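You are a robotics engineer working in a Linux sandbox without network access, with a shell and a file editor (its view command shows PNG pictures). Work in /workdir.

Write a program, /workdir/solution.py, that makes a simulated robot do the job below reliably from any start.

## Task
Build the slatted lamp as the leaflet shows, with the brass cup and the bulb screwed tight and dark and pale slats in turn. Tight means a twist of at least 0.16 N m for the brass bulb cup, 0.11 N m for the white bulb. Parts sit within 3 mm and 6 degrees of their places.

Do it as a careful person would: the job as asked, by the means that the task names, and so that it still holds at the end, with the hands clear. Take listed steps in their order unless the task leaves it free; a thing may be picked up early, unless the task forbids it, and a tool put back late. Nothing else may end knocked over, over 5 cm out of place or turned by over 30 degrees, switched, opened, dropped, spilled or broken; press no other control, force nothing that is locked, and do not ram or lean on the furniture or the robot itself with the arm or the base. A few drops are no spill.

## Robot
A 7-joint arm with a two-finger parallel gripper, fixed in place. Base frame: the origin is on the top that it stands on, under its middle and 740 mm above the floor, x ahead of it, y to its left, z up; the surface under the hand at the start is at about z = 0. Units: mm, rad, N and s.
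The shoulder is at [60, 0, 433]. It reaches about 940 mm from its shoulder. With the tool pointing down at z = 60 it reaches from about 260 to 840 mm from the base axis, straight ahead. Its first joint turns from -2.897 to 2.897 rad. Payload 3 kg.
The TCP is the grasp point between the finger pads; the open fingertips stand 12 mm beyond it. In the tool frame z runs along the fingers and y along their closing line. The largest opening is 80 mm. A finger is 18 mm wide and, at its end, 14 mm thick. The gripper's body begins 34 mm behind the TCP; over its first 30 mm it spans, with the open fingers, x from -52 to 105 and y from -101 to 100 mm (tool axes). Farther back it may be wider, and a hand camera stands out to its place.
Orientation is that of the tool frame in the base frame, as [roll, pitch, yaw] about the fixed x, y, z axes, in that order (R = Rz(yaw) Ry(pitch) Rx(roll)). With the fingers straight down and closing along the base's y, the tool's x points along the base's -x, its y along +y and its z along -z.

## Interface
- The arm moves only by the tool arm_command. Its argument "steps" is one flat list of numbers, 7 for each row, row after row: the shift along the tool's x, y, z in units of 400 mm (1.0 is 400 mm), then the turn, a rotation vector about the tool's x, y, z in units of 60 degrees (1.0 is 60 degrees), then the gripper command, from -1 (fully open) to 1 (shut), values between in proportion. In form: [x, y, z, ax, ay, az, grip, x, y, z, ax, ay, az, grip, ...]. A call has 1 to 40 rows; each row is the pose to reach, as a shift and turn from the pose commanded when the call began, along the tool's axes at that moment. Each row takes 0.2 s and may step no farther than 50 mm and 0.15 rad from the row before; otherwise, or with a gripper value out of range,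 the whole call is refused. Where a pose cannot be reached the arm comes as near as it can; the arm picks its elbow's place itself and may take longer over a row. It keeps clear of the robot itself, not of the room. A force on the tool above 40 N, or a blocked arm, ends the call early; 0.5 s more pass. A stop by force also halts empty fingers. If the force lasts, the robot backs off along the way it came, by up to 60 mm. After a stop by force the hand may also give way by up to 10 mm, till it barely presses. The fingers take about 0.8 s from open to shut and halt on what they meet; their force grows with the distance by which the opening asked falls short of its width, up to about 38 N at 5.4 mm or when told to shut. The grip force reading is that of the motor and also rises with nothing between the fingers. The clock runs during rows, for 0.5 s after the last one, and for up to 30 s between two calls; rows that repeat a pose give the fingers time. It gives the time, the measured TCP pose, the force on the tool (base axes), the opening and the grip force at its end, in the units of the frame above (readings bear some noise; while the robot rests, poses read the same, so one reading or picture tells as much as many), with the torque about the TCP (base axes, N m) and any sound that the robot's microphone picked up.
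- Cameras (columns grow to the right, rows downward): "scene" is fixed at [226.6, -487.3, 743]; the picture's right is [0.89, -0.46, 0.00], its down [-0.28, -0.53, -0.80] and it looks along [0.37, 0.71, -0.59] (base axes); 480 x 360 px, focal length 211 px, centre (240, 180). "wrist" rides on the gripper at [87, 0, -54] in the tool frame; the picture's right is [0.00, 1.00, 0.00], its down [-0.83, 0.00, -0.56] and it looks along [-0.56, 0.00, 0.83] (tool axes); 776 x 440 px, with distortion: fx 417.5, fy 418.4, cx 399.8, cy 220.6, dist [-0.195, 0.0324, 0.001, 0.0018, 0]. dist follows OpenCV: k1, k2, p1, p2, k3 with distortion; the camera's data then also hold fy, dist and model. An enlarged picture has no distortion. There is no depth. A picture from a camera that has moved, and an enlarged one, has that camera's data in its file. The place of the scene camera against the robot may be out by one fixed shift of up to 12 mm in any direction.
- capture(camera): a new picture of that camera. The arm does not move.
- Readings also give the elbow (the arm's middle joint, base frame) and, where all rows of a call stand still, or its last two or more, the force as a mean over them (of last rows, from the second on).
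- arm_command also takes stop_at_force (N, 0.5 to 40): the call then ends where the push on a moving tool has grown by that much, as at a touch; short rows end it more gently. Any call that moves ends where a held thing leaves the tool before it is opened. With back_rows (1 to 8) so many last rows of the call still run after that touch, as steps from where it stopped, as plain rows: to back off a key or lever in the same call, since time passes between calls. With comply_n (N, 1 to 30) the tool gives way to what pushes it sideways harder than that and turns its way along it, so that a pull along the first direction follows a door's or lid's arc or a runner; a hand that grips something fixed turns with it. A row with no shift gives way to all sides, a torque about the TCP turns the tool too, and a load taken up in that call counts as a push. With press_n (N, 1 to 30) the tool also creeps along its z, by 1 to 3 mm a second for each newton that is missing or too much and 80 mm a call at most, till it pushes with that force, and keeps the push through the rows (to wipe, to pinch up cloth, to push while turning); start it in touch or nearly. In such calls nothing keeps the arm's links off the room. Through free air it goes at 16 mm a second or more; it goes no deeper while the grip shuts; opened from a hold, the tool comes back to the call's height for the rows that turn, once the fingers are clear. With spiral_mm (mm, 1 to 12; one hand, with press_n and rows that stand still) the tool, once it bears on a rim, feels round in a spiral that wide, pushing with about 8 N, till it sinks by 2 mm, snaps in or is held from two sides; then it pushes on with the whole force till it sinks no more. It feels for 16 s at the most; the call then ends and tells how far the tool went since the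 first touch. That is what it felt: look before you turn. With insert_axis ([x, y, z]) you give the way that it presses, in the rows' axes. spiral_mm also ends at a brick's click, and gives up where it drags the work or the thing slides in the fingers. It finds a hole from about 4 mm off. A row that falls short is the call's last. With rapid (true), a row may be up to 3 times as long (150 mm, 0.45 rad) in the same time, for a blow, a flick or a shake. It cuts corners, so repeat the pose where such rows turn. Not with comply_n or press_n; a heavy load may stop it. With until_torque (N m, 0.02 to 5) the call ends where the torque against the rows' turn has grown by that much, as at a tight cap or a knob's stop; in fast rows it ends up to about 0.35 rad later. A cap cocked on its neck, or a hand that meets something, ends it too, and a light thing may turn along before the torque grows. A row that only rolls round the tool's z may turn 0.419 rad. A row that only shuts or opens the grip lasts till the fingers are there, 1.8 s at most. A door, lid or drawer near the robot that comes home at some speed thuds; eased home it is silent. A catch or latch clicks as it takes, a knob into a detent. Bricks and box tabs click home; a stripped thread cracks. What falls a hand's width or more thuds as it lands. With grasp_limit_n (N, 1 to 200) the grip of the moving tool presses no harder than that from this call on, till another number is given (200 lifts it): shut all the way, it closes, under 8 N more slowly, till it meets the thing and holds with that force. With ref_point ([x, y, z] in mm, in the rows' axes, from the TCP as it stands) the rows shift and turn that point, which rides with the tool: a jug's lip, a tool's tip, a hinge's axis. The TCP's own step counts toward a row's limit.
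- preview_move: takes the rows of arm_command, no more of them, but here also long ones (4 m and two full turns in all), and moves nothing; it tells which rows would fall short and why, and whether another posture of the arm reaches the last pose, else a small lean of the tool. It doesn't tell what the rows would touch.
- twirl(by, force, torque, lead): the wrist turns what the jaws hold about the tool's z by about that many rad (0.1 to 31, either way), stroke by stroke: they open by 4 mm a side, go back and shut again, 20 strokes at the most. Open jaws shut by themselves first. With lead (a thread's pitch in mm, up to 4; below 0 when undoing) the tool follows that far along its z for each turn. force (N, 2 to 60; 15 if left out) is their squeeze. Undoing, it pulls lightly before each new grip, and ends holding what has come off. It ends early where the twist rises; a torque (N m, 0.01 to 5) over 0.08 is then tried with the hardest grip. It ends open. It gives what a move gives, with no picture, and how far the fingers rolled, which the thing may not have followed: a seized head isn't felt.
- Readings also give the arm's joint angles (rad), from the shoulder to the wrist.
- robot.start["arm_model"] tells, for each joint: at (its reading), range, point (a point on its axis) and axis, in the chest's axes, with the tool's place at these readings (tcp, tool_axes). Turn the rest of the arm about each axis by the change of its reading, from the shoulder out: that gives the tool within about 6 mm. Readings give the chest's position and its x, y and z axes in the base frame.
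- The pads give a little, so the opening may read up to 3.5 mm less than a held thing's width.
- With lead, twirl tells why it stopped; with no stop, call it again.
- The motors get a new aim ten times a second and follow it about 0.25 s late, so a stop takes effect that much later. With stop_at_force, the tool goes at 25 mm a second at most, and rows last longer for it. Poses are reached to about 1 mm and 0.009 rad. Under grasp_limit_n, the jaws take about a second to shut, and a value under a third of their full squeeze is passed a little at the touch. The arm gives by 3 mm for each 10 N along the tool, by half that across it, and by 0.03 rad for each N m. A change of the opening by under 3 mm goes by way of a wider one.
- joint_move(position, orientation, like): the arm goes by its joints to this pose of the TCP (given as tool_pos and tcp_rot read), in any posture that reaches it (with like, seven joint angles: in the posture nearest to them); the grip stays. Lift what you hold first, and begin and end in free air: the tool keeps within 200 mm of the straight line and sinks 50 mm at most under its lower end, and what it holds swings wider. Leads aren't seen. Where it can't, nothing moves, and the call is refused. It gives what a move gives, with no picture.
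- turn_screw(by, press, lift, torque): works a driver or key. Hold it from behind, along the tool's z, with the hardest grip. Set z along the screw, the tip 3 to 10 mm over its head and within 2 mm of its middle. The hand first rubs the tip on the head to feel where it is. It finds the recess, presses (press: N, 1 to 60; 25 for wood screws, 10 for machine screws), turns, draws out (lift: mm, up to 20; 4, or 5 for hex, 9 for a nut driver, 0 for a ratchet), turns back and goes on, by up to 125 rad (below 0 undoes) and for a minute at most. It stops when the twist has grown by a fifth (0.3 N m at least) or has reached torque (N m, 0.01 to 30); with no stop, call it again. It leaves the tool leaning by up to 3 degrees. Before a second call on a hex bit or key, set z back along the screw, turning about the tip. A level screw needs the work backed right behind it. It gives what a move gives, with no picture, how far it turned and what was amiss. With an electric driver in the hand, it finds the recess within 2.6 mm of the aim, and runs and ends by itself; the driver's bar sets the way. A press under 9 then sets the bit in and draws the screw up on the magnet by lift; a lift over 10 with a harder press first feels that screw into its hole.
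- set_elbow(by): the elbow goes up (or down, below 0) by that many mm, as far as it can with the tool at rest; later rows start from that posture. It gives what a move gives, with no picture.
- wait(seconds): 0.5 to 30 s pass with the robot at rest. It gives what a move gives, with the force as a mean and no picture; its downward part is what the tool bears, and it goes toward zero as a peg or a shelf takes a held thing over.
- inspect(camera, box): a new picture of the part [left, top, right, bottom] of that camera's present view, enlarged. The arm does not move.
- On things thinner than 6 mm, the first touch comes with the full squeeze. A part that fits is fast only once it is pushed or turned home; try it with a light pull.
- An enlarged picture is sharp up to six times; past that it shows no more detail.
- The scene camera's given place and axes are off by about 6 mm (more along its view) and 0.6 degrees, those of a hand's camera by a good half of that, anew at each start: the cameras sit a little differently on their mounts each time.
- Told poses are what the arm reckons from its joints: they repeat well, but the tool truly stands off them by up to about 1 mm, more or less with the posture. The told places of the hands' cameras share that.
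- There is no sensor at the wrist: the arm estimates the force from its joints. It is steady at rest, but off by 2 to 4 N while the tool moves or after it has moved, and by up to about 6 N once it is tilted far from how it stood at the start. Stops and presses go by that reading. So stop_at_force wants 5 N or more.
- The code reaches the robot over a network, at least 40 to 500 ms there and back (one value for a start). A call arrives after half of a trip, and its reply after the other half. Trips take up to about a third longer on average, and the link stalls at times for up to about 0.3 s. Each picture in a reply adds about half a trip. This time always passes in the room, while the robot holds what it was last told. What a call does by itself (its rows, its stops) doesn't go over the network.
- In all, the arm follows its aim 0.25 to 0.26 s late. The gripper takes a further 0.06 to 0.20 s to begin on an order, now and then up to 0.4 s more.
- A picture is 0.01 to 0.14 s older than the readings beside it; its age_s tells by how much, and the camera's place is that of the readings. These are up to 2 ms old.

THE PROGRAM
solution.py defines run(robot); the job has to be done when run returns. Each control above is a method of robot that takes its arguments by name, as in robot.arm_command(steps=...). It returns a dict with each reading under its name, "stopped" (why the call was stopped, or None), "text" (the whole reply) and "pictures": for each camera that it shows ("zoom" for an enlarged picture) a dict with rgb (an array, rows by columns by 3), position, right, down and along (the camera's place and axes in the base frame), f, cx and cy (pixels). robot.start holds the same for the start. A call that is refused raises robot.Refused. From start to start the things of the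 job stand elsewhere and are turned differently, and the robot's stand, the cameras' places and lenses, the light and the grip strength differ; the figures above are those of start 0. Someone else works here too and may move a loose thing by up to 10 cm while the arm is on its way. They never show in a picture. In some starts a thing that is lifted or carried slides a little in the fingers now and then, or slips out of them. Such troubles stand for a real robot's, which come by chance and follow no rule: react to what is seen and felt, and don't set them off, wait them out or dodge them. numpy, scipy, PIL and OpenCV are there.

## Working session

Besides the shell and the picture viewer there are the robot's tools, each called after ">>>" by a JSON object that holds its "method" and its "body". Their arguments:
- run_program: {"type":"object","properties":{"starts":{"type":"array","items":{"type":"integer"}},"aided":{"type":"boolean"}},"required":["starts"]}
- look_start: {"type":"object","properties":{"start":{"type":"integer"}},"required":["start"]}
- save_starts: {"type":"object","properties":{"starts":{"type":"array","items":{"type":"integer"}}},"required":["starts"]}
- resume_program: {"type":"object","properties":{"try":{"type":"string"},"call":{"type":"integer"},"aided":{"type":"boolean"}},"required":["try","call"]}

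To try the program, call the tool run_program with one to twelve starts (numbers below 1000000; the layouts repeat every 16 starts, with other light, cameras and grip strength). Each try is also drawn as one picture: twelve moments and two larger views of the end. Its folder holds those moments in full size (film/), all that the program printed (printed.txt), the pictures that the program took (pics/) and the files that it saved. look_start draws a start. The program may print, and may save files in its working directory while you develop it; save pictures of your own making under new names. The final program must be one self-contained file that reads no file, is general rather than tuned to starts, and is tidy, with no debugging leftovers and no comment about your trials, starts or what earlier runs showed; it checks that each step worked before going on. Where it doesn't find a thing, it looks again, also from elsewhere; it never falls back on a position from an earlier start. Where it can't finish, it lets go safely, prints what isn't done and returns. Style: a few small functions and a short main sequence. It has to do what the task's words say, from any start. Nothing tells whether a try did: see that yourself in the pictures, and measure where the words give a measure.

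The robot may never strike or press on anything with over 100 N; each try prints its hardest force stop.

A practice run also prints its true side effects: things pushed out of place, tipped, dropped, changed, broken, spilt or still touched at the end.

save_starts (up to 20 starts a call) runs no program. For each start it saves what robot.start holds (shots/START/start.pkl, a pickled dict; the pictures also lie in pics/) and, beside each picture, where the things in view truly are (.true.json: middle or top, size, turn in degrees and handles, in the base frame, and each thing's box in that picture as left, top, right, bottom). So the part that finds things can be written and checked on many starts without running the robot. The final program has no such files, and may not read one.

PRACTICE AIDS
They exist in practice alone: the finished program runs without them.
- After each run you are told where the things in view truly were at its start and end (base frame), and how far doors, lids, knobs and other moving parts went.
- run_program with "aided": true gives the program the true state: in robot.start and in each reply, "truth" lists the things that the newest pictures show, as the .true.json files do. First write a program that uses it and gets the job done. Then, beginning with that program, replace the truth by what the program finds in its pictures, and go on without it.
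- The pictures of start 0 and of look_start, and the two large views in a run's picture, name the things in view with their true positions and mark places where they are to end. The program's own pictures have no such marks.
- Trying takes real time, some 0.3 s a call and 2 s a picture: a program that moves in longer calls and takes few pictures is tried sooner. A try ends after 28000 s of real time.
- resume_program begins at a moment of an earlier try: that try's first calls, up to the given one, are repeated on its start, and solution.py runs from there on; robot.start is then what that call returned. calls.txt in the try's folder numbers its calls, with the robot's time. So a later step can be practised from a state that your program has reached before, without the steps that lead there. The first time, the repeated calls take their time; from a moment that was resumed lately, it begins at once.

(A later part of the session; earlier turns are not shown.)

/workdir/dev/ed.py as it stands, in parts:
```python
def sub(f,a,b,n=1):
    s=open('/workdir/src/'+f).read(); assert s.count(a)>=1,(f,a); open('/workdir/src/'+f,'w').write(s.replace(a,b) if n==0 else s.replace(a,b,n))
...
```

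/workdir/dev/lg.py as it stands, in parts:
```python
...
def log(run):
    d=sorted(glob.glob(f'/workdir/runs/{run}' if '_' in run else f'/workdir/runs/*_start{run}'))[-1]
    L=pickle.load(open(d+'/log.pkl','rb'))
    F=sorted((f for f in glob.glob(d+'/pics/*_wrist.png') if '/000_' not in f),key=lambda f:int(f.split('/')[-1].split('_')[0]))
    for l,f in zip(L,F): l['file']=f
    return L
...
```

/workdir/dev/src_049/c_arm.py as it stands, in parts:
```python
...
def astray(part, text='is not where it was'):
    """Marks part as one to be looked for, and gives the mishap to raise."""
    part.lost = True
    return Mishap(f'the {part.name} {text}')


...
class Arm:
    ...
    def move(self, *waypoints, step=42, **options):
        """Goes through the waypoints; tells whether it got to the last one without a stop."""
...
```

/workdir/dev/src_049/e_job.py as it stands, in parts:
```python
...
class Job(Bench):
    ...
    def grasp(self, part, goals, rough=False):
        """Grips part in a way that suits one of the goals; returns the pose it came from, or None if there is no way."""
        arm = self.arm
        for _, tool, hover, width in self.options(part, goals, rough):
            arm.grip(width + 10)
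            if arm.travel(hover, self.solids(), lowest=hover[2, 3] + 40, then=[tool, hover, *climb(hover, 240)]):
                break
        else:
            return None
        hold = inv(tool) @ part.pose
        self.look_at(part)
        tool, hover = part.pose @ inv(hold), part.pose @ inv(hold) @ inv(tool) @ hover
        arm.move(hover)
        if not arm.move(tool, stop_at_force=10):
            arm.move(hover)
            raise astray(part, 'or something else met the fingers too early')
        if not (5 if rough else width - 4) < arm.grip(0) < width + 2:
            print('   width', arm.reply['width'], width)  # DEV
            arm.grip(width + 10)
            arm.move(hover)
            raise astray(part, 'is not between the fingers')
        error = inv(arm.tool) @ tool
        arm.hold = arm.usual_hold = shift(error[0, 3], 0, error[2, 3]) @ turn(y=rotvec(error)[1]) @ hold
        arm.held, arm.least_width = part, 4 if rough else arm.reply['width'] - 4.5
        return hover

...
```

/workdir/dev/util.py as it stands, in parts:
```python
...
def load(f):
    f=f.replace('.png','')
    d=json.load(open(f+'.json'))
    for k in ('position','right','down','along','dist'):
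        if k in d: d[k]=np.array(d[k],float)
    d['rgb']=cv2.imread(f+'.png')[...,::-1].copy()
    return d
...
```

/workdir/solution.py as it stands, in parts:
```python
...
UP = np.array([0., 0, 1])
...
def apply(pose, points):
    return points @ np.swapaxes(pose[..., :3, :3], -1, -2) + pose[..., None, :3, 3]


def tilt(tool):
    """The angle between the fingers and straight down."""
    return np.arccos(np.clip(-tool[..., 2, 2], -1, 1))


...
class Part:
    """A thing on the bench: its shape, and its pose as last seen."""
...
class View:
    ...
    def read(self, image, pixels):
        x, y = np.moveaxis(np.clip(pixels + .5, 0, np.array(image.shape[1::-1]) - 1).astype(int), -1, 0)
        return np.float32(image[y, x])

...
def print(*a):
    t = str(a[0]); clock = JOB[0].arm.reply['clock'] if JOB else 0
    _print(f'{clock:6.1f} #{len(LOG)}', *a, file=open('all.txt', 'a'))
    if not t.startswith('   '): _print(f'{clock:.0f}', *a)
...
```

```bash
cd /workdir; awk '$1>=200 && $1<=480' runs/050_start275/all.txt | cut -c1-200 | grep -v "aim\|lamp\|base\| hand" | head -50; echo; awk '$1>=745 && $1<=1200' runs/050_start278/all.txt | cut -c1-200 | grep -v "aim\|lamp\|base\| hand" | head -70
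```

```text
 202.8 #23    seat maple ball 1.0 [-0.1  0.4  0.5]
 219.7 #24    look red disc 0.07 [-0.9 -0.1 -0. ]
 219.7 #24 the red disc is not where it was
 253.3 #28    locate red disc 0.523 (array([310.6,  77.5,  -0. ]), 0)
 253.3 #28    locate red disc 0.518 (array([310.7,  77.5,   0.1]), 0)
 253.3 #28    locate red disc 0.53 (array([310.6,  77.6,  16.1]), 180)
 312.6 #28    pick red disc False reach 396 tilt 14 w 60.2 0.0 q [ 1.1  0.  -0.3  2.6 -0.1  0.8 -3.3]
 386.6 #28    pick red disc False reach 396 tilt 14 w 60.2 0.0 q [ 1.1  0.  -0.3  2.6 -0.1  0.8 -3.3]
 386.6 #28    pick red disc False reach 396 tilt 14 w 60.2 0.0 q [ 1.1  0.  -0.3  2.6 -0.1  0.8 -3.3]
 386.6 #28 rough red disc False reach 396 tilt 14 w 60.2 0.0 q [ 1.1  0.  -0.3  2.6 -0.1  0.8 -3.3]
 386.6 #28 rough red disc False reach 396 tilt 14 w 60.2 0.0 q [ 1.1  0.  -0.3  2.6 -0.1  0.8 -3.3]
 386.6 #28    pick walnut slat False reach 396 tilt 14 w 60.2 0.0 q [ 1.1  0.  -0.3  2.6 -0.1  0.8 -3.3]
 386.6 #28 the red disc is out of reach
 443.3 #32    locate red disc 0.459 (array([310.7,  77.2,  -0. ]), 0)
 443.3 #32    locate red disc 0.454 (array([310.8,  77.2,   0.2]), 1)
 443.3 #32    locate red disc 0.445 (array([310.7,  77.1,  16.2]), 179)
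 468.7 #33    look red disc 0.99 [ 0.3 -0.1  0.1]
 474.9 #33    pick red disc True reach 262 tilt 0 w 49.0 40.1 q [ 0.3  0.8  0.   2.8  0.1 -0.5  0.9]

 747.4 #70    pick walnut slat True reach 339 tilt 0 w 7.8 20.8 q [-0.   0.3 -0.   2.8 -0.4 -0.  -0.5]
 753.5 #70 stop stopped in row 16: the held thing left the tool; the commanded pose is thud False [442.3, 216.1, 411.2] tilt 0 [0.5, 0.2, 0.6] [0.03, -0.339, 0.466, 2.449, 0.169, 1.007, -1.285]
 753.5 #70 the walnut slat has left the fingers
 776.2 #74    locate walnut slat 0.005 (array([372.1, 323.8, 149.1]), 0)
 776.2 #74    locate walnut slat 0.132 (array([452.4,  77.5,  30.8]), 90)
 776.2 #74    locate walnut slat 0.133 (array([452.4,  77.5,  30.8]), 90)
 815.1 #78    locate walnut slat 0.001 (array([440.6,  51.9,   4.8]), 6)
 815.1 #78    locate walnut slat 0.145 (array([452.6,  77.2,  31.3]), 90)
 815.1 #78    locate walnut slat 0.149 (array([452.6,  77.2,  31. ]), 90)
 815.1 #78 the maple slat is not where it was
 815.1 #78 the maple slat is not where it was
 858.3 #82    locate maple slat 0.12 (array([348.8,  59.6,   5.4]), 9)
 858.3 #82 the maple slat is not where it was
 889.1 #86    locate maple slat 0.135 (array([392.4, 101.3,   5.2]), 8)
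 900.8 #87    look walnut slat 0.95 [ 0.1  1.  -0. ]
 906.0 #87    pick walnut slat True reach 248 tilt 16 w 7.8 21.0 q [-0.5  0.3  0.4  2.9 -1.   0.4  0.2]
 923.0 #90    stop stopped in row 15: touch; the commanded pose now lies on the row's lin None False [410.9, 397.4, 257.4] tilt 16 [0.6, 1.5, 2.8] 
 923.0 #90    lower (0, 0) 0.5 [0.6, 1.5, 2.8]
 925.7 #91    seat walnut slat 0.89 [-0.3 -0.4  0.3]
 925.7 #91    pick walnut slat False reach 529 tilt 16 w 16.8 0.0 q [ 0.1  0.2  0.8  2.2 -0.6  0.9 -1. ]
 925.7 #91    pick walnut slat False reach 529 tilt 16 w 16.8 0.0 q [ 0.1  0.2  0.8  2.2 -0.6  0.9 -1. ]
 938.6 #92    look maple slat 0.87 [ 0.   0.1 -0. ]
 943.5 #92    pick maple slat True reach 341 tilt 18 w 7.8 21.1 q [-0.5  0.5  0.8  2.6 -1.1  0.7  0.5]
 956.6 #94    stop stopped in row 13: touch; the commanded pose now lies on the row's lin None False [306.7, 16.2, 112.6] tilt 16 [-0.2, 1.4, 1.6] 
 956.6 #94    lower (0, 0) -0.5 [-0.2, 1.4, 1.6]
 959.0 #94    pick walnut slat False reach 247 tilt 16 w 16.8 0.2 q [-0.3 -0.   0.4  3.  -0.5  0.4 -0.2]
 959.0 #94    pick walnut slat False reach 247 tilt 16 w 16.8 0.2 q [-0.3 -0.   0.4  3.  -0.5  0.4 -0.2]
 967.1 #95    look maple slat 0.97 [0.8 0.7 0.1]
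 972.0 #95    pick maple slat True reach 299 tilt 11 w 7.8 20.8 q [-0.1  0.3  0.2  2.9 -0.2  0.2 -0.5]
 981.5 #97    stop stopped in row 14: touch; the commanded pose now lies on the row's lin None False [435.9, 144.7, 109.3] tilt 11 [0.0, 0.2, 2.4] 
 981.5 #97    lower (0, 0) -1.5 [0.0, 0.2, 2.4]
 983.8 #97    pick walnut slat False reach 402 tilt 11 w 16.8 0.1 q [-0.1  0.3  0.5  2.6 -0.4  0.5 -0.1]
 983.8 #97    pick walnut slat False reach 402 tilt 11 w 16.8 0.1 q [-0.1  0.3  0.5  2.6 -0.4  0.5 -0.1]
 983.8 #97    pick maple slat False reach 402 tilt 11 w 16.8 0.1 q [-0.1  0.3  0.5  2.6 -0.4  0.5 -0.1]
 983.8 #97    pick maple slat False reach 402 tilt 11 w 16.8 0.1 q [-0.1  0.3  0.5  2.6 -0.4  0.5 -0.1]
 983.8 #97    pick maple slat False reach 402 tilt 11 w 16.8 0.1 q [-0.1  0.3  0.5  2.6 -0.4  0.5 -0.1]
 983.8 #97    pick maple slat False reach 402 tilt 11 w 16.8 0.1 q [-0.1  0.3  0.5  2.6 -0.4  0.5 -0.1]
 983.8 #97 the walnut slat is out of reach
1004.1 #101    locate walnut slat 0.0 (array([439.3,  53.5,   4.4]), 4)
1004.1 #101    locate walnut slat 0.17 (array([452.7,  68.1,  19.8]), 90)
1004.1 #101    locate walnut slat 0.171 (array([452.7,  68.2,  19.8]), 90)
1004.1 #101    pick walnut slat False reach 525 tilt 14 w 16.8 0.2 q [ 0.2  0.3  0.2  2.1 -0.1  1.  -3.2]
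1004.1 #101    pick walnut slat False reach 525 tilt 14 w 16.8 0.2 q [ 0.2  0.3  0.2  2.1 -0.1  1.  -3.2]
1042.9 #102    look walnut slat 0.86 [-0.6  0.4 -0.2]
1048.2 #102 rough walnut slat True reach 342 tilt 1 w 29.5 21.0 q [ 0.2  0.7  0.   2.7 -0.  -0.2 -0.6]
1080.7 #106    locate walnut slat 0 False
1080.7 #106    locate walnut slat 0.401 (array([745. , 111.3,   3.4]), 90)
1080.7 #106    locate walnut slat 0.401 (array([745. , 111.3,   3.4]), 90)
1080.7 #106    pick walnut slat False reach 598 tilt 14 w 38.5 0.0 q [ 0.7  0.4 -0.2  2.  -0.3  0.7  1.8]
1080.7 #106    pick walnut slat False reach 598 tilt 14 w 38.5 0.0 q [ 0.7  0.4 -0.2  2.  -0.3  0.7  1.8]
1108.7 #107    look walnut slat 0.95 [-0.6  0.8 -0.1]
1113.7 #107 rough walnut slat True reach 637 tilt 1 w 29.0 21.1 q [ 0.1  1.   0.   1.7 -0.1  0.4  0.2]
1148.9 #111    locate walnut slat 0 False
1148.9 #111    locate walnut slat 0.328 (array([726. ,  70.7,   3.4]), 90)
1148.9 #111    locate walnut slat 0.336 (array([726. ,  70.7,   3.4]), 90)
1162.6 #112    look walnut slat 0.94 [-0.4  0.8 -0. ]
1167.7 #112    pick walnut slat True reach 611 tilt 24 w 29.0 21.8 q [ 0.6  1.  -0.4  1.9 -0.6  0.2  1.8]
1188.0 #114    stop stopped in row 11: touch; the commanded pose now lies on the row's lin None False [336.0, 411.6, 261.7] tilt 66 [0.3, 1.9, 2.3] 
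1188.0 #114    lower (0, 0) 11.2 [0.3, 1.9, 2.3]
```

```bash
cd /workdir; cat dev/lg.py | head -30; cat > dev/t1.py <<'E'
import sys, pickle
exec(open('solution.py').read().split('# ======== development log')[0])
np.set_printoptions(precision=1, suppress=True, linewidth=200)
for run, idx in (('050_start281', (91, 96, 101, 106, 111)), ('050_start272', (74, 79, 89))):
    L = pickle.load(open(f'runs/{run}/log.pkl', 'rb'))
    for i in idx:
        e = L[i]
        for n, m, p in e['things']:
            if 'slat' in n and abs(p[2, 2]) < .5:
                part = Part(n, p)
                print(run, i, e['by'], 'tool', e['tool'][:3, 3], round(np.degrees(tilt(e['tool']))), 'y-slope', e['tool'][2, 1].round(2), 'pose', p[:3, 3], 'axes z', p[2, :3] * 100, 'lowest', apply(p, part.points)[:, 2].min().round(1), 'target', e['tool'][:3, 3] - 45 * UP)
E
python3 dev/t1.py; grep -n "" runs/050_start281/calls.txt | awk '$2>1048 && $2<1056'
```

```text
import sys,pickle,glob,re,time; sys.path.insert(0,'/workdir/dev')
from util import load
_src=''.join(open(f'/workdir/src/{f}').read() for f in ('a_model.py','b_vision.py','c_arm.py','d_bench.py','e_job.py'))
exec(compile(_src,'sol','exec'))
np.set_printoptions(precision=2,suppress=True,linewidth=200)
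def log(run):
    d=sorted(glob.glob(f'/workdir/runs/{run}' if '_' in run else f'/workdir/runs/*_start{run}'))[-1]
    L=pickle.load(open(d+'/log.pkl','rb'))
    F=sorted((f for f in glob.glob(d+'/pics/*_wrist.png') if '/000_' not in f),key=lambda f:int(f.split('/')[-1].split('_')[0]))
    for l,f in zip(L,F): l['file']=f
    return L
_P={}
def P0(name,pose=None):
    if name not in _P: _P[name]=Part(name)
    p=copy(_P[name]); p.pose=pose; return p
def view(l,corr=None):
    hand=[P0('black finger',l['tool']@turn(z=a)@shift(0,l['width']/2+9.5)@turn(x=.13)) for a in (0,np.pi)]
    p=load(l['file']); v=View(p,hand,l['corr'] if corr is None else corr); v.rgb=p['rgb']; return v
def scene(l):
    out=[]
    for n,m,P in l['things']:
        p=P0(n,P); p.mounted=m; out.append(p)
    return out
def draw(v,parts,others=None,s=2,col=(0,255,0),im=None):
    parts=[p for p in parts if p.pose is not None]
    if im is None: im=cv2.resize(v.rgb[...,::-1],None,fx=s,fy=s,interpolation=cv2.INTER_CUBIC)
    for p in parts:
        o,c=contours(p.edges,apply(inv(p.pose),v.eye[None])[0]); b=p.edges[o|c]; P=apply(p.pose,b[:,0]); k=v.shows(v.pixels(P))
        for q in [p,*v.robot,*(others if others is not None else parts)]:
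            if q.pose is not None: k[k]=~q.hides(P[k],v.eye,-.5 if q is p else .7)
050_start281 91 ['pick', 'pick', 'grasp', 'look_at'] tool [719.6 212.7  61.9] 41 y-slope 0.17 pose [651.2 286.8  21.7] axes z [ 16.8  97.5 -14.3] lowest 0.0 target [719.6 212.7  16.9]
050_start281 96 ['pick', 'pick', 'grasp', 'look_at'] tool [713. 220.  61.] 7 y-slope -0.13 pose [651.4 286.6  21.3] axes z [ 12.9  98.1 -14.3] lowest 0.0 target [713. 220.  16.]
050_start281 101 ['pick', 'pick', 'grasp', 'look_at'] tool [719.9 212.7  62.6] 41 y-slope 0.14 pose [651.4 286.7  21.4] axes z [ 13.2  98.1 -14.3] lowest 0.0 target [719.9 212.7  17.6]
050_start281 106 ['pick', 'pick', 'grasp', 'look_at'] tool [711.9 219.6  61.5] 18 y-slope -0.12 pose [651.4 286.7  21. ] axes z [ 12.5  98.2 -14. ] lowest 0.0 target [711.9 219.6  16.5]
050_start281 111 ['pick', 'pick', 'grasp', 'look_at'] tool [720.3 211.7  62.8] 48 y-slope 0.14 pose [651.4 286.7  21.6] axes z [ 13.6  98.  -14.4] lowest 0.0 target [720.3 211.7  17.8]
050_start272 74 ['pick', 'pick', 'grasp', 'look_at'] tool [544.6  25.   61.3] 41 y-slope 0.15 pose [445.1  37.3  23.1] axes z [ 15.2  97.6 -15.6] lowest 0.0 target [544.6  25.   16.3]
050_start272 79 ['pick', 'pick', 'grasp', 'look_at'] tool [545.2  24.8  61.9] 40 y-slope 0.13 pose [445.3  37.7  22.6] axes z [ 12.5  98.  -15.4] lowest 0.0 target [545.2  24.8  16.9]
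050_start272 89 ['pick', 'pick', 'grasp', 'look_at'] tool [545.1  25.2  61.8] 40 y-slope 0.12 pose [445.3  37.4  22.5] axes z [ 12.4  98.  -15.3] lowest 0.0 target [545.1  25.2  16.8]
474:474 1048.6 s arm_command
475:475 1048.8 s capture
476:476 1049.8 s arm_command
477:477 1052.5 s arm_command
478:478 1053.6 s arm_command
479:479 1054.6 s arm_command
480:480 1055.5 s preview_move
```

```bash
cd /workdir; cat dev/drop2.py
```

```text
# ======== practice only: lets some parts fall on the way, to exercise the recoveries
_travel = Arm.travel
PLAN = {}
def travel(self, goal, solids, lowest=0, then=()):
    if not PLAN:
        rng = PLAN['rng'] = np.random.default_rng(int(abs(self.robot.start['tool_pos'][0] * 10 + self.robot.start['tool_pos'][1] * 1000)))
        PLAN['parts'] = [JOB[0].parts[i] for i in (*rng.choice(np.arange(1, 8), 2, replace=False), *rng.choice(np.arange(8, 16), 2, replace=False))]
    if self.held in PLAN['parts'] and traceback.extract_stack()[-3].name == 'insert':
        way, rng = self.way(goal, solids, lowest), PLAN['rng']
        if way is not None and self.reaches([*way, *then]):
            PLAN['parts'].remove(self.held)
            poses = route([self.tool, *way]); k = 0 if rng.random() < .3 else int(rng.integers(0, min(max(len(poses) - 2, 1), 30)))
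            rows = np.reshape(self.rows(poses[:k + 2] if k else self.tool[None]), (-1, 7)); rows[max(k - 1, 0):, 6] = 1 - (self.reply['width'] + 8) / 40
            self.reply = self.robot.arm_command(steps=rows.ravel().tolist())
            print('DROP', self.held.name, k, len(poses), self.reply['tool_pos'])
            self.reply = self.robot.wait(seconds=1)
            self.command(self.tool[None])
    return _travel(self, goal, solids, lowest, then)
Arm.travel = travel
```

```bash
cd /workdir; grep -h "held thing left" runs/0[3-5]*/all.txt | wc -l; for d in runs/043* runs/045* runs/050* runs/03[5-9]* runs/04[01]*; do grep -H "held thing left" $d/all.txt 2>/dev/null | sed 's/the held thing left the tool; the commanded pose is//' | cut -c6-130; done | head -60
```

```text
42
045_start261/all.txt: 166.4 #19 stop stopped in row 7:   None False [603.9, -132.5, 242.6] tilt 0 [-2.3, -2.4, -0.8] [0.061, 
045_start264/all.txt: 666.8 #61 stop stopped in row 1:   None False [360.1, -205.7, 157.1] tilt 0 [-0.6, 0.2, 1.2] [-0.284, 0
045_start266/all.txt: 159.7 #19 stop stopped in row 2:   None False [325.0, 423.6, 98.6] tilt 0 [-0.8, -1.2, 1.3] [1.255, 0.5
045_start268/all.txt: 834.1 #85 stop stopped in row 2:   None False [871.0, 254.8, 161.6] tilt 24 [2.1, -2.0, -0.1] [0.272, 1
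045_start268/all.txt: 892.0 #90 stop stopped in row 2:   None False [870.9, 257.0, 166.0] tilt 48 [-0.3, -1.3, -1.9] [0.794, 
050_start272/all.txt: 646.1 #58 stop stopped in row 2:   None False [440.7, 51.8, 156.9] tilt 0 [-1.0, -1.4, 0.4] [-0.073, 0.
050_start276/all.txt: 389.6 #44 stop stopped in row 1:   None False [216.1, 432.7, 93.7] tilt 0 [-0.6, 0.2, -0.7] [1.66, 0.56
050_start278/all.txt: 205.9 #24 stop stopped in row 7:   None False [458.2, 504.5, 239.5] tilt 0 [-0.5, 0.0, 0.5] [1.328, 0.5
050_start278/all.txt: 753.5 #70 stop stopped in row 16:  thud False [442.3, 216.1, 411.2] tilt 0 [0.5, 0.2, 0.6] [0.03, -0.33
050_start281/all.txt: 837.9 #76 stop stopped in row 2:   None False [661.4, 305.0, 158.6] tilt 0 [1.7, 0.0, 0.6] [0.586, 0.75
035_start234/all.txt: 215.6 #23 stop stopped in row 9:   thud False [236.5, 426.4, 239.6] tilt 1 [-0.6, -1.8, -1.0] [1.988, 0
035_start234/all.txt: 879.6 #75 stop stopped in row 1:   None False [206.0, 199.7, 158.3] tilt 16 [-2.8, -1.5, 1.0] [0.405, -
035_start236/all.txt: 229.3 #28 stop stopped in row 7:   thud False [523.3, 312.9, 239.7] tilt 0 [-1.6, 1.2, -0.6] [0.136, 0.
036_start234/all.txt: 244.0 #27 stop stopped in row 8:   thud False [173.7, 403.5, 237.1] tilt 0 [-0.9, -1.2, -0.2] [1.426, 0
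036_start236/all.txt: 524.2 #45 stop stopped in row 2:   None False [689.9, 255.9, 174.9] tilt 0 [-2.1, -0.8, -1.5] [0.391, 0
036_start242/all.txt: 671.1 #65 stop stopped in row 2:   None False [308.7, -324.7, 156.9] tilt 0 [0.1, 1.8, -0.1] [-0.822, 0
```

```bash
cd /workdir; python3 - <<'E'
exec(open('dev/ed.py').read())
sub('e_job.py', """        if not arm.move(tool, stop_at_force=10):
            arm.move(hover)
            raise astray(part, 'or something""", """        if not arm.move(tool, stop_at_force=10) and norm((arm.tool - tool)[:3, 3]) > 5:
            arm.move(hover)
            raise astray(part, 'or something""")
s = open('dev/drop2.py').read()
s = s.replace("k = 0 if rng.random() < .3 else int(rng.integers(0, min(max(len(poses) - 2, 1), 30)))", "k = 0 if rng.random() < .35 else int(min(rng.integers(3, 17), max(len(poses) - 2, 1)))")
open('dev/drop3.py', 'w').write(s)
E
bash dev/build.sh dev/drop3.py
```

```text
1624 solution.py
```

>>> {"method": "run_program", "body": {"starts": [284,285,286,287,288,289,290,291,292,293,294,295]}}

```text
start 284: the program ran to its end; ended at 1382 s after 699 calls; force stops 0; side effects: none; picture: runs/051_start284/film.png
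truly, at the start (base frame, mm): weighted lamp foot middle [571.0, 189.0, 94.0], turned 0.0 degrees; walnut cone middle [367.0, 141.0, 14.0], turned -125.0 degrees; maple ball middle [439.0, 255.0, 20.0], turned -156.0 degrees; red disc middle [526.0, 334.0, 8.0], turned -1.0 degrees; cherry spool middle [301.0, 338.0, 16.0], turned 97.0 degrees; slotted hub middle [234.0, 84.0, 12.0], turned -64.0 degrees; walnut slat middle [690.0, 255.0, 62.0], turned 0.0 degrees; maple slat middle [810.0, 255.0, 62.0], turned 0.0 degrees; walnut slat middle [750.0, 325.0, 62.0], turned 0.0 degrees; maple slat middle [750.0, 255.0, 62.0], turned 0.0 degrees; walnut slat middle [870.0, 255.0, 62.0], turned 0.0 degrees; maple slat middle [690.0, 325.0, 62.0], turned 0.0 degrees; walnut slat middle [810.0, 325.0, 62.0], turned 0.0 degrees; maple slat middle [870.0, 325.0, 62.0], turned 0.0 degrees; brass bulb cup middle [632.0, 65.0, 24.0], turned 83.0 degrees; white bulb middle [426.0, 359.0, 40.0], turned -109.0 degrees
truly, at the end (base frame, mm): weighted lamp foot middle [475.0, -25.0, 94.0], turned -4.0 degrees; walnut cone middle [474.0, -25.0, 47.0], turned -163.0 degrees; maple ball middle [475.0, -24.0, 81.0], turned 167.0 degrees; slotted hub middle [475.0, -25.0, 161.0], turned -95.0 degrees; walnut slat middle [479.0, 23.0, 207.0], turned -4.0 degrees; maple slat middle [444.0, 12.0, 207.0], turned 41.0 degrees; walnut slat middle [427.0, -21.0, 207.0], turned -94.0 degrees; maple slat middle [511.0, 6.0, 207.0], turned -50.0 degrees; walnut slat middle [523.0, -29.0, 207.0], turned -95.0 degrees; maple slat middle [438.0, -56.0, 207.0], turned -50.0 degrees; walnut slat middle [471.0, -73.0, 207.0], turned -5.0 degrees; maple slat middle [506.0, -61.0, 207.0], turned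 -140.0 degrees; brass bulb cup middle [475.0, -25.0, 196.0], turned 64.0 degrees; white bulb middle [475.0, -25.0, 237.0], turned -153.0 degrees
234 DROP red disc 7 16 [493.6, 180.4, 235.6]
237 the red disc has left the fingers
326 DROP cherry spool 11 16 [469.5, 59.1, 237.7]
330 the cherry spool has left the fingers
406 feel [0.9 0.6 0.5]
690 DROP walnut slat 0 19 [748.2, 325.9, 156.0]
693 the walnut slat has left the fingers
717 the maple slat is not where it was
786 nudge (0, 0) 1.2 [-1.5, -1.0, 2.0]
860 rough walnut slat True reach 783 tilt 15 w 18.7 27.1 q [ 0.4  1.3  0.1  1.   0.1  0.6 -0.7]
893 the maple slat is not where it was
961 rough walnut slat True reach 483 tilt 1 w 28.8 27.3 q [ 0.8  0.8 -0.2  2.2  0.8  0.2 -1.9]
1016 there is no way to bring the walnut slat to its place
1075 nudge (0, 0) 0.6 [-0.1, -1.3, 2.6]
1098 DROP walnut slat 14 22 [659.2, 42.9, 413.9]
1101 the walnut slat has left the fingers
1151 rough walnut slat True reach 560 tilt 16 w 7.6 26.7 q [ 0.5  1.  -0.3  1.8  0.7  0.8  0.1]
1321 nudge (0, 0) 12.4 [-0.5, 0.2, 1.9]
1330 nudge (2, 0) 12.4 [-1.3, -0.6, 1.9]
1340 nudge (-2, 0) 0.9 [-1.5, 0.1, 3.9]
1382 The lamp is built.

start 285: the program ran to its end; ended at 1258 s after 502 calls; force stops 0; side effects: none; picture: runs/051_start285/film.png
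truly, at the start (base frame, mm): weighted lamp foot middle [369.0, -313.0, 94.0], turned -86.0 degrees; walnut cone middle [564.0, -261.0, 14.0], turned 94.0 degrees; maple ball middle [680.0, -263.0, 20.0], turned -144.0 degrees; red disc middle [375.0, -183.0, 8.0], turned 144.0 degrees; cherry spool middle [478.0, -34.0, 16.0], turned 26.0 degrees; slotted hub middle [622.0, -27.0, 12.0], turned -136.0 degrees; walnut slat middle [260.0, -255.0, 62.0], turned 180.0 degrees; maple slat middle [140.0, -255.0, 62.0], turned 180.0 degrees; walnut slat middle [200.0, -325.0, 62.0], turned 180.0 degrees; maple slat middle [200.0, -255.0, 62.0], turned 180.0 degrees; walnut slat middle [80.0, -255.0, 62.0], turned 180.0 degrees; maple slat middle [260.0, -325.0, 62.0], turned 180.0 degrees; walnut slat middle [140.0, -325.0, 62.0], turned 180.0 degrees; maple slat middle [80.0, -325.0, 62.0], turned 180.0 degrees; brass bulb cup middle [503.0, -127.0, 24.0], turned -174.0 degrees; white bulb middle [521.0, -425.0, 40.0], turned -13.0 degrees
truly, at the end (base frame, mm): weighted lamp foot middle [370.0, -313.0, 94.0], turned -89.0 degrees; walnut cone middle [370.0, -313.0, 47.0], turned 69.0 degrees; maple ball middle [370.0, -313.0, 81.0], turned -167.0 degrees; slotted hub middle [369.0, -313.0, 161.0], turned 176.0 degrees; walnut slat middle [327.0, -242.0, 24.0], turned 0.0 degrees; maple slat middle [140.0, -255.0, 62.0], turned 180.0 degrees; walnut slat middle [401.0, -349.0, 207.0], turned -138.0 degrees; maple slat middle [200.0, -255.0, 62.0], turned 180.0 degrees; walnut slat middle [406.0, -281.0, 207.0], turned -49.0 degrees; maple slat middle [81.0, -255.0, 62.0], turned -180.0 degrees; walnut slat middle [338.0, -277.0, 207.0], turned -138.0 degrees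; maple slat middle [80.0, -325.0, 62.0], turned 180.0 degrees; brass bulb cup middle [370.0, -313.0, 196.0], turned 134.0 degrees; white bulb middle [370.0, -313.0, 237.0], turned -15.0 degrees
None False [278.0, -252.1, 96.5] tilt 16 [-0.5, 0.8, -0.4] [-0.414, 0.412, -0.326, 2.665, 1.702, 0.386, -2.616]
1094 the arm was stopped on its way
1109 stop stopped in row 5: the arm was blocked (forearm on something outside);  None False [277.7, -250.5, 95.5] tilt 17 [1.3, 0.4, 0.4] [-0.412, 0.417, -0.328, 2.665, 1.717, 0.389, -2.628]
1109 the arm was stopped on its way
1125 stop stopped in row 5: the arm was blocked (forearm on something outside);  None False [279.6, -251.6, 96.3] tilt 16 [1.1, 2.0, 0.3] [-0.412, 0.415, -0.325, 2.662, 1.716, 0.384, -2.628]
1125 the arm was stopped on its way
1144 stop stopped in row 5: the arm was blocked (forearm on something outside);  None False [280.8, -252.9, 96.2] tilt 16 [1.0, 3.5, -1.1] [-0.412, 0.417, -0.323, 2.658, 1.719, 0.382, -2.627]
1144 the arm was stopped on its way
1160 stop stopped in row 5: the arm was blocked (forearm on something outside);  None False [280.1, -252.1, 96.0] tilt 16 [-0.1, 0.2, -0.4] [-0.419, 0.415, -0.319, 2.66, 1.707, 0.386, -2.62]
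1160 the arm was stopped on its way
1176 stop stopped in row 5: the arm was blocked (forearm on something outside);  None False [280.7, -251.3, 96.5] tilt 16 [0.0, 1.2, -0.3] [-0.415, 0.414, -0.318, 2.662, 1.721, 0.38, -2.628]
1176 the arm was stopped on its way
1194 stop stopped in row 5: the arm was blocked (forearm on something outside);  None False [280.5, -251.7, 96.1] tilt 16 [0.3, -0.6, -0.2] [-0.419, 0.415, -0.316, 2.66, 1.714, 0.379, -2.632]
1194 the arm was stopped on its way
1210 stop stopped in row 5: the arm was blocked (forearm on something outside);  None False [280.0, -251.3, 96.8] tilt 16 [0.9, 1.1, -0.2] [-0.419, 0.412, -0.316, 2.663, 1.702, 0.379, -2.62]
1210 the arm was stopped on its way
1226 stop stopped in row 5: the arm was blocked (forearm on something outside);  None False [278.9, -250.2, 96.2] tilt 17 [-0.1, 0.3, -0.2] [-0.419, 0.412, -0.318, 2.665, 1.721, 0.384, -2.634]
1226 the arm was stopped on its way
1240 stop stopped in row 5: the arm was blocked (forearm on something outside);  None False [279.6, -251.3, 95.9] tilt 16 [0.1, 0.1, 0.0] [-0.349, 0.424, -0.38, 2.663, 1.716, 0.408, -2.616]
1240 the arm was stopped on its way
1255 stop stopped in row 5: the arm was blocked (forearm on something outside);  None False [280.8, -251.9, 96.1] tilt 16 [1.2, 1.2, 0.1] [-0.353, 0.424, -0.377, 2.662, 1.724, 0.407, -2.623]
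1255 the arm was stopped on its way
1258 Not in place: walnut slat, maple slat, maple slat, maple slat, maple slat

start 286: the program ran to its end; ended at 1457 s after 635 calls; force stops 1, the hardest at 40 N; side effects: none; picture: runs/051_start286/film.png
truly, at the start (base frame, mm): weighted lamp foot middle [437.0, -128.0, 94.0], turned 89.0 degrees; walnut cone middle [379.0, -318.0, 14.0], turned 162.0 degrees; maple ball middle [696.0, -308.0, 20.0], turned 172.0 degrees; red disc middle [502.0, -373.0, 8.0], turned -13.0 degrees; cherry spool middle [626.0, -145.0, 16.0], turned 179.0 degrees; slotted hub middle [812.0, -155.0, 12.0], turned 106.0 degrees; walnut slat middle [310.0, -255.0, 62.0], turned 180.0 degrees; maple slat middle [190.0, -255.0, 62.0], turned 180.0 degrees; walnut slat middle [250.0, -325.0, 62.0], turned 180.0 degrees; maple slat middle [250.0, -255.0, 62.0], turned 180.0 degrees; walnut slat middle [130.0, -255.0, 62.0], turned 180.0 degrees; maple slat middle [310.0, -325.0, 62.0], turned 180.0 degrees; walnut slat middle [190.0, -325.0, 62.0], turned 180.0 degrees; maple slat middle [130.0, -325.0, 62.0], turned 180.0 degrees; brass bulb cup middle [246.0, -170.0, 24.0], turned -88.0 degrees; white bulb middle [346.0, -399.0, 40.0], turned 103.0 degrees
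truly, at the end (base frame, mm): weighted lamp foot middle [436.0, -126.0, 94.0], turned 87.0 degrees; walnut cone middle [436.0, -126.0, 47.0], turned -156.0 degrees; slotted hub middle [435.0, -126.0, 161.0], turned 86.0 degrees; walnut slat middle [439.0, -78.0, 207.0], turned 176.0 degrees; maple slat middle [467.0, -163.0, 207.0], turned -140.0 degrees; walnut slat middle [432.0, -174.0, 207.0], turned 176.0 degrees; maple slat middle [472.0, -94.0, 207.0], turned -49.0 degrees; walnut slat middle [387.0, -123.0, 207.0], turned -94.0 degrees; maple slat middle [404.0, -90.0, 207.0], turned -139.0 degrees; walnut slat middle [483.0, -129.0, 207.0], turned -94.0 degrees; maple slat middle [399.0, -158.0, 207.0], turned 130.0 degrees; brass bulb cup middle [436.0, -126.0, 196.0], turned -93.0 degrees; white bulb middle [436.0, -126.0, 237.0], turned 151.0 degrees
141 DROP walnut cone 9 11 [438.1, -128.3, 233.5]
144 the walnut cone has left the fingers
292 the red disc is not where it was
374 DROP cherry spool 3 11 [623.9, -143.9, 238.8]
377 the cherry spool has left the fingers
482 feel [-1.3  1.1 -1.6]
858 slid walnut slat [0.39, 0.2, 0.55, 0.55, 0.38, 0.41] [-1.8  0.1 -4. ] [-0.1  0.6  0. ]
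965 DROP maple slat 4 20 [128.2, -325.1, 372.6]
968 the maple slat has left the fingers
1062 DROP maple slat 5 15 [249.2, -253.4, 410.1]
1065 the maple slat has left the fingers
1205 rough maple slat True reach 238 tilt 18 w 29.4 33.5 q [-1.4  0.6  0.1  2.7  1.9  0.3 -1. ]
1321 nudge (0, 0) 0.6 [-0.2, 0.7, -0.8]
1347 rough maple slat True reach 422 tilt 2 w 29.0 34.1 q [-1.2  0.7  0.   2.5 -0.2 -0.1  0.4]
1457 The lamp is built.

start 287: the program ran to its end; ended at 801 s after 315 calls; force stops 0; side effects: none; picture: runs/051_start287/film.png
truly, at the start (base frame, mm): weighted lamp foot middle [420.0, -254.0, 94.0], turned 12.0 degrees; walnut cone middle [562.0, -291.0, 14.0], turned -106.0 degrees; maple ball middle [345.0, -61.0, 20.0], turned -20.0 degrees; red disc middle [826.0, -324.0, 8.0], turned 36.0 degrees; cherry spool middle [563.0, -394.0, 16.0], turned 54.0 degrees; slotted hub middle [848.0, -183.0, 12.0], turned 25.0 degrees; walnut slat middle [310.0, -255.0, 62.0], turned 180.0 degrees; maple slat middle [190.0, -255.0, 62.0], turned 180.0 degrees; walnut slat middle [250.0, -325.0, 62.0], turned 180.0 degrees; maple slat middle [250.0, -255.0, 62.0], turned 180.0 degrees; walnut slat middle [130.0, -255.0, 62.0], turned 180.0 degrees; maple slat middle [310.0, -325.0, 62.0], turned 180.0 degrees; walnut slat middle [190.0, -325.0, 62.0], turned 180.0 degrees; maple slat middle [130.0, -325.0, 62.0], turned 180.0 degrees; brass bulb cup middle [663.0, -209.0, 24.0], turned 62.0 degrees; white bulb middle [613.0, -28.0, 40.0], turned 99.0 degrees
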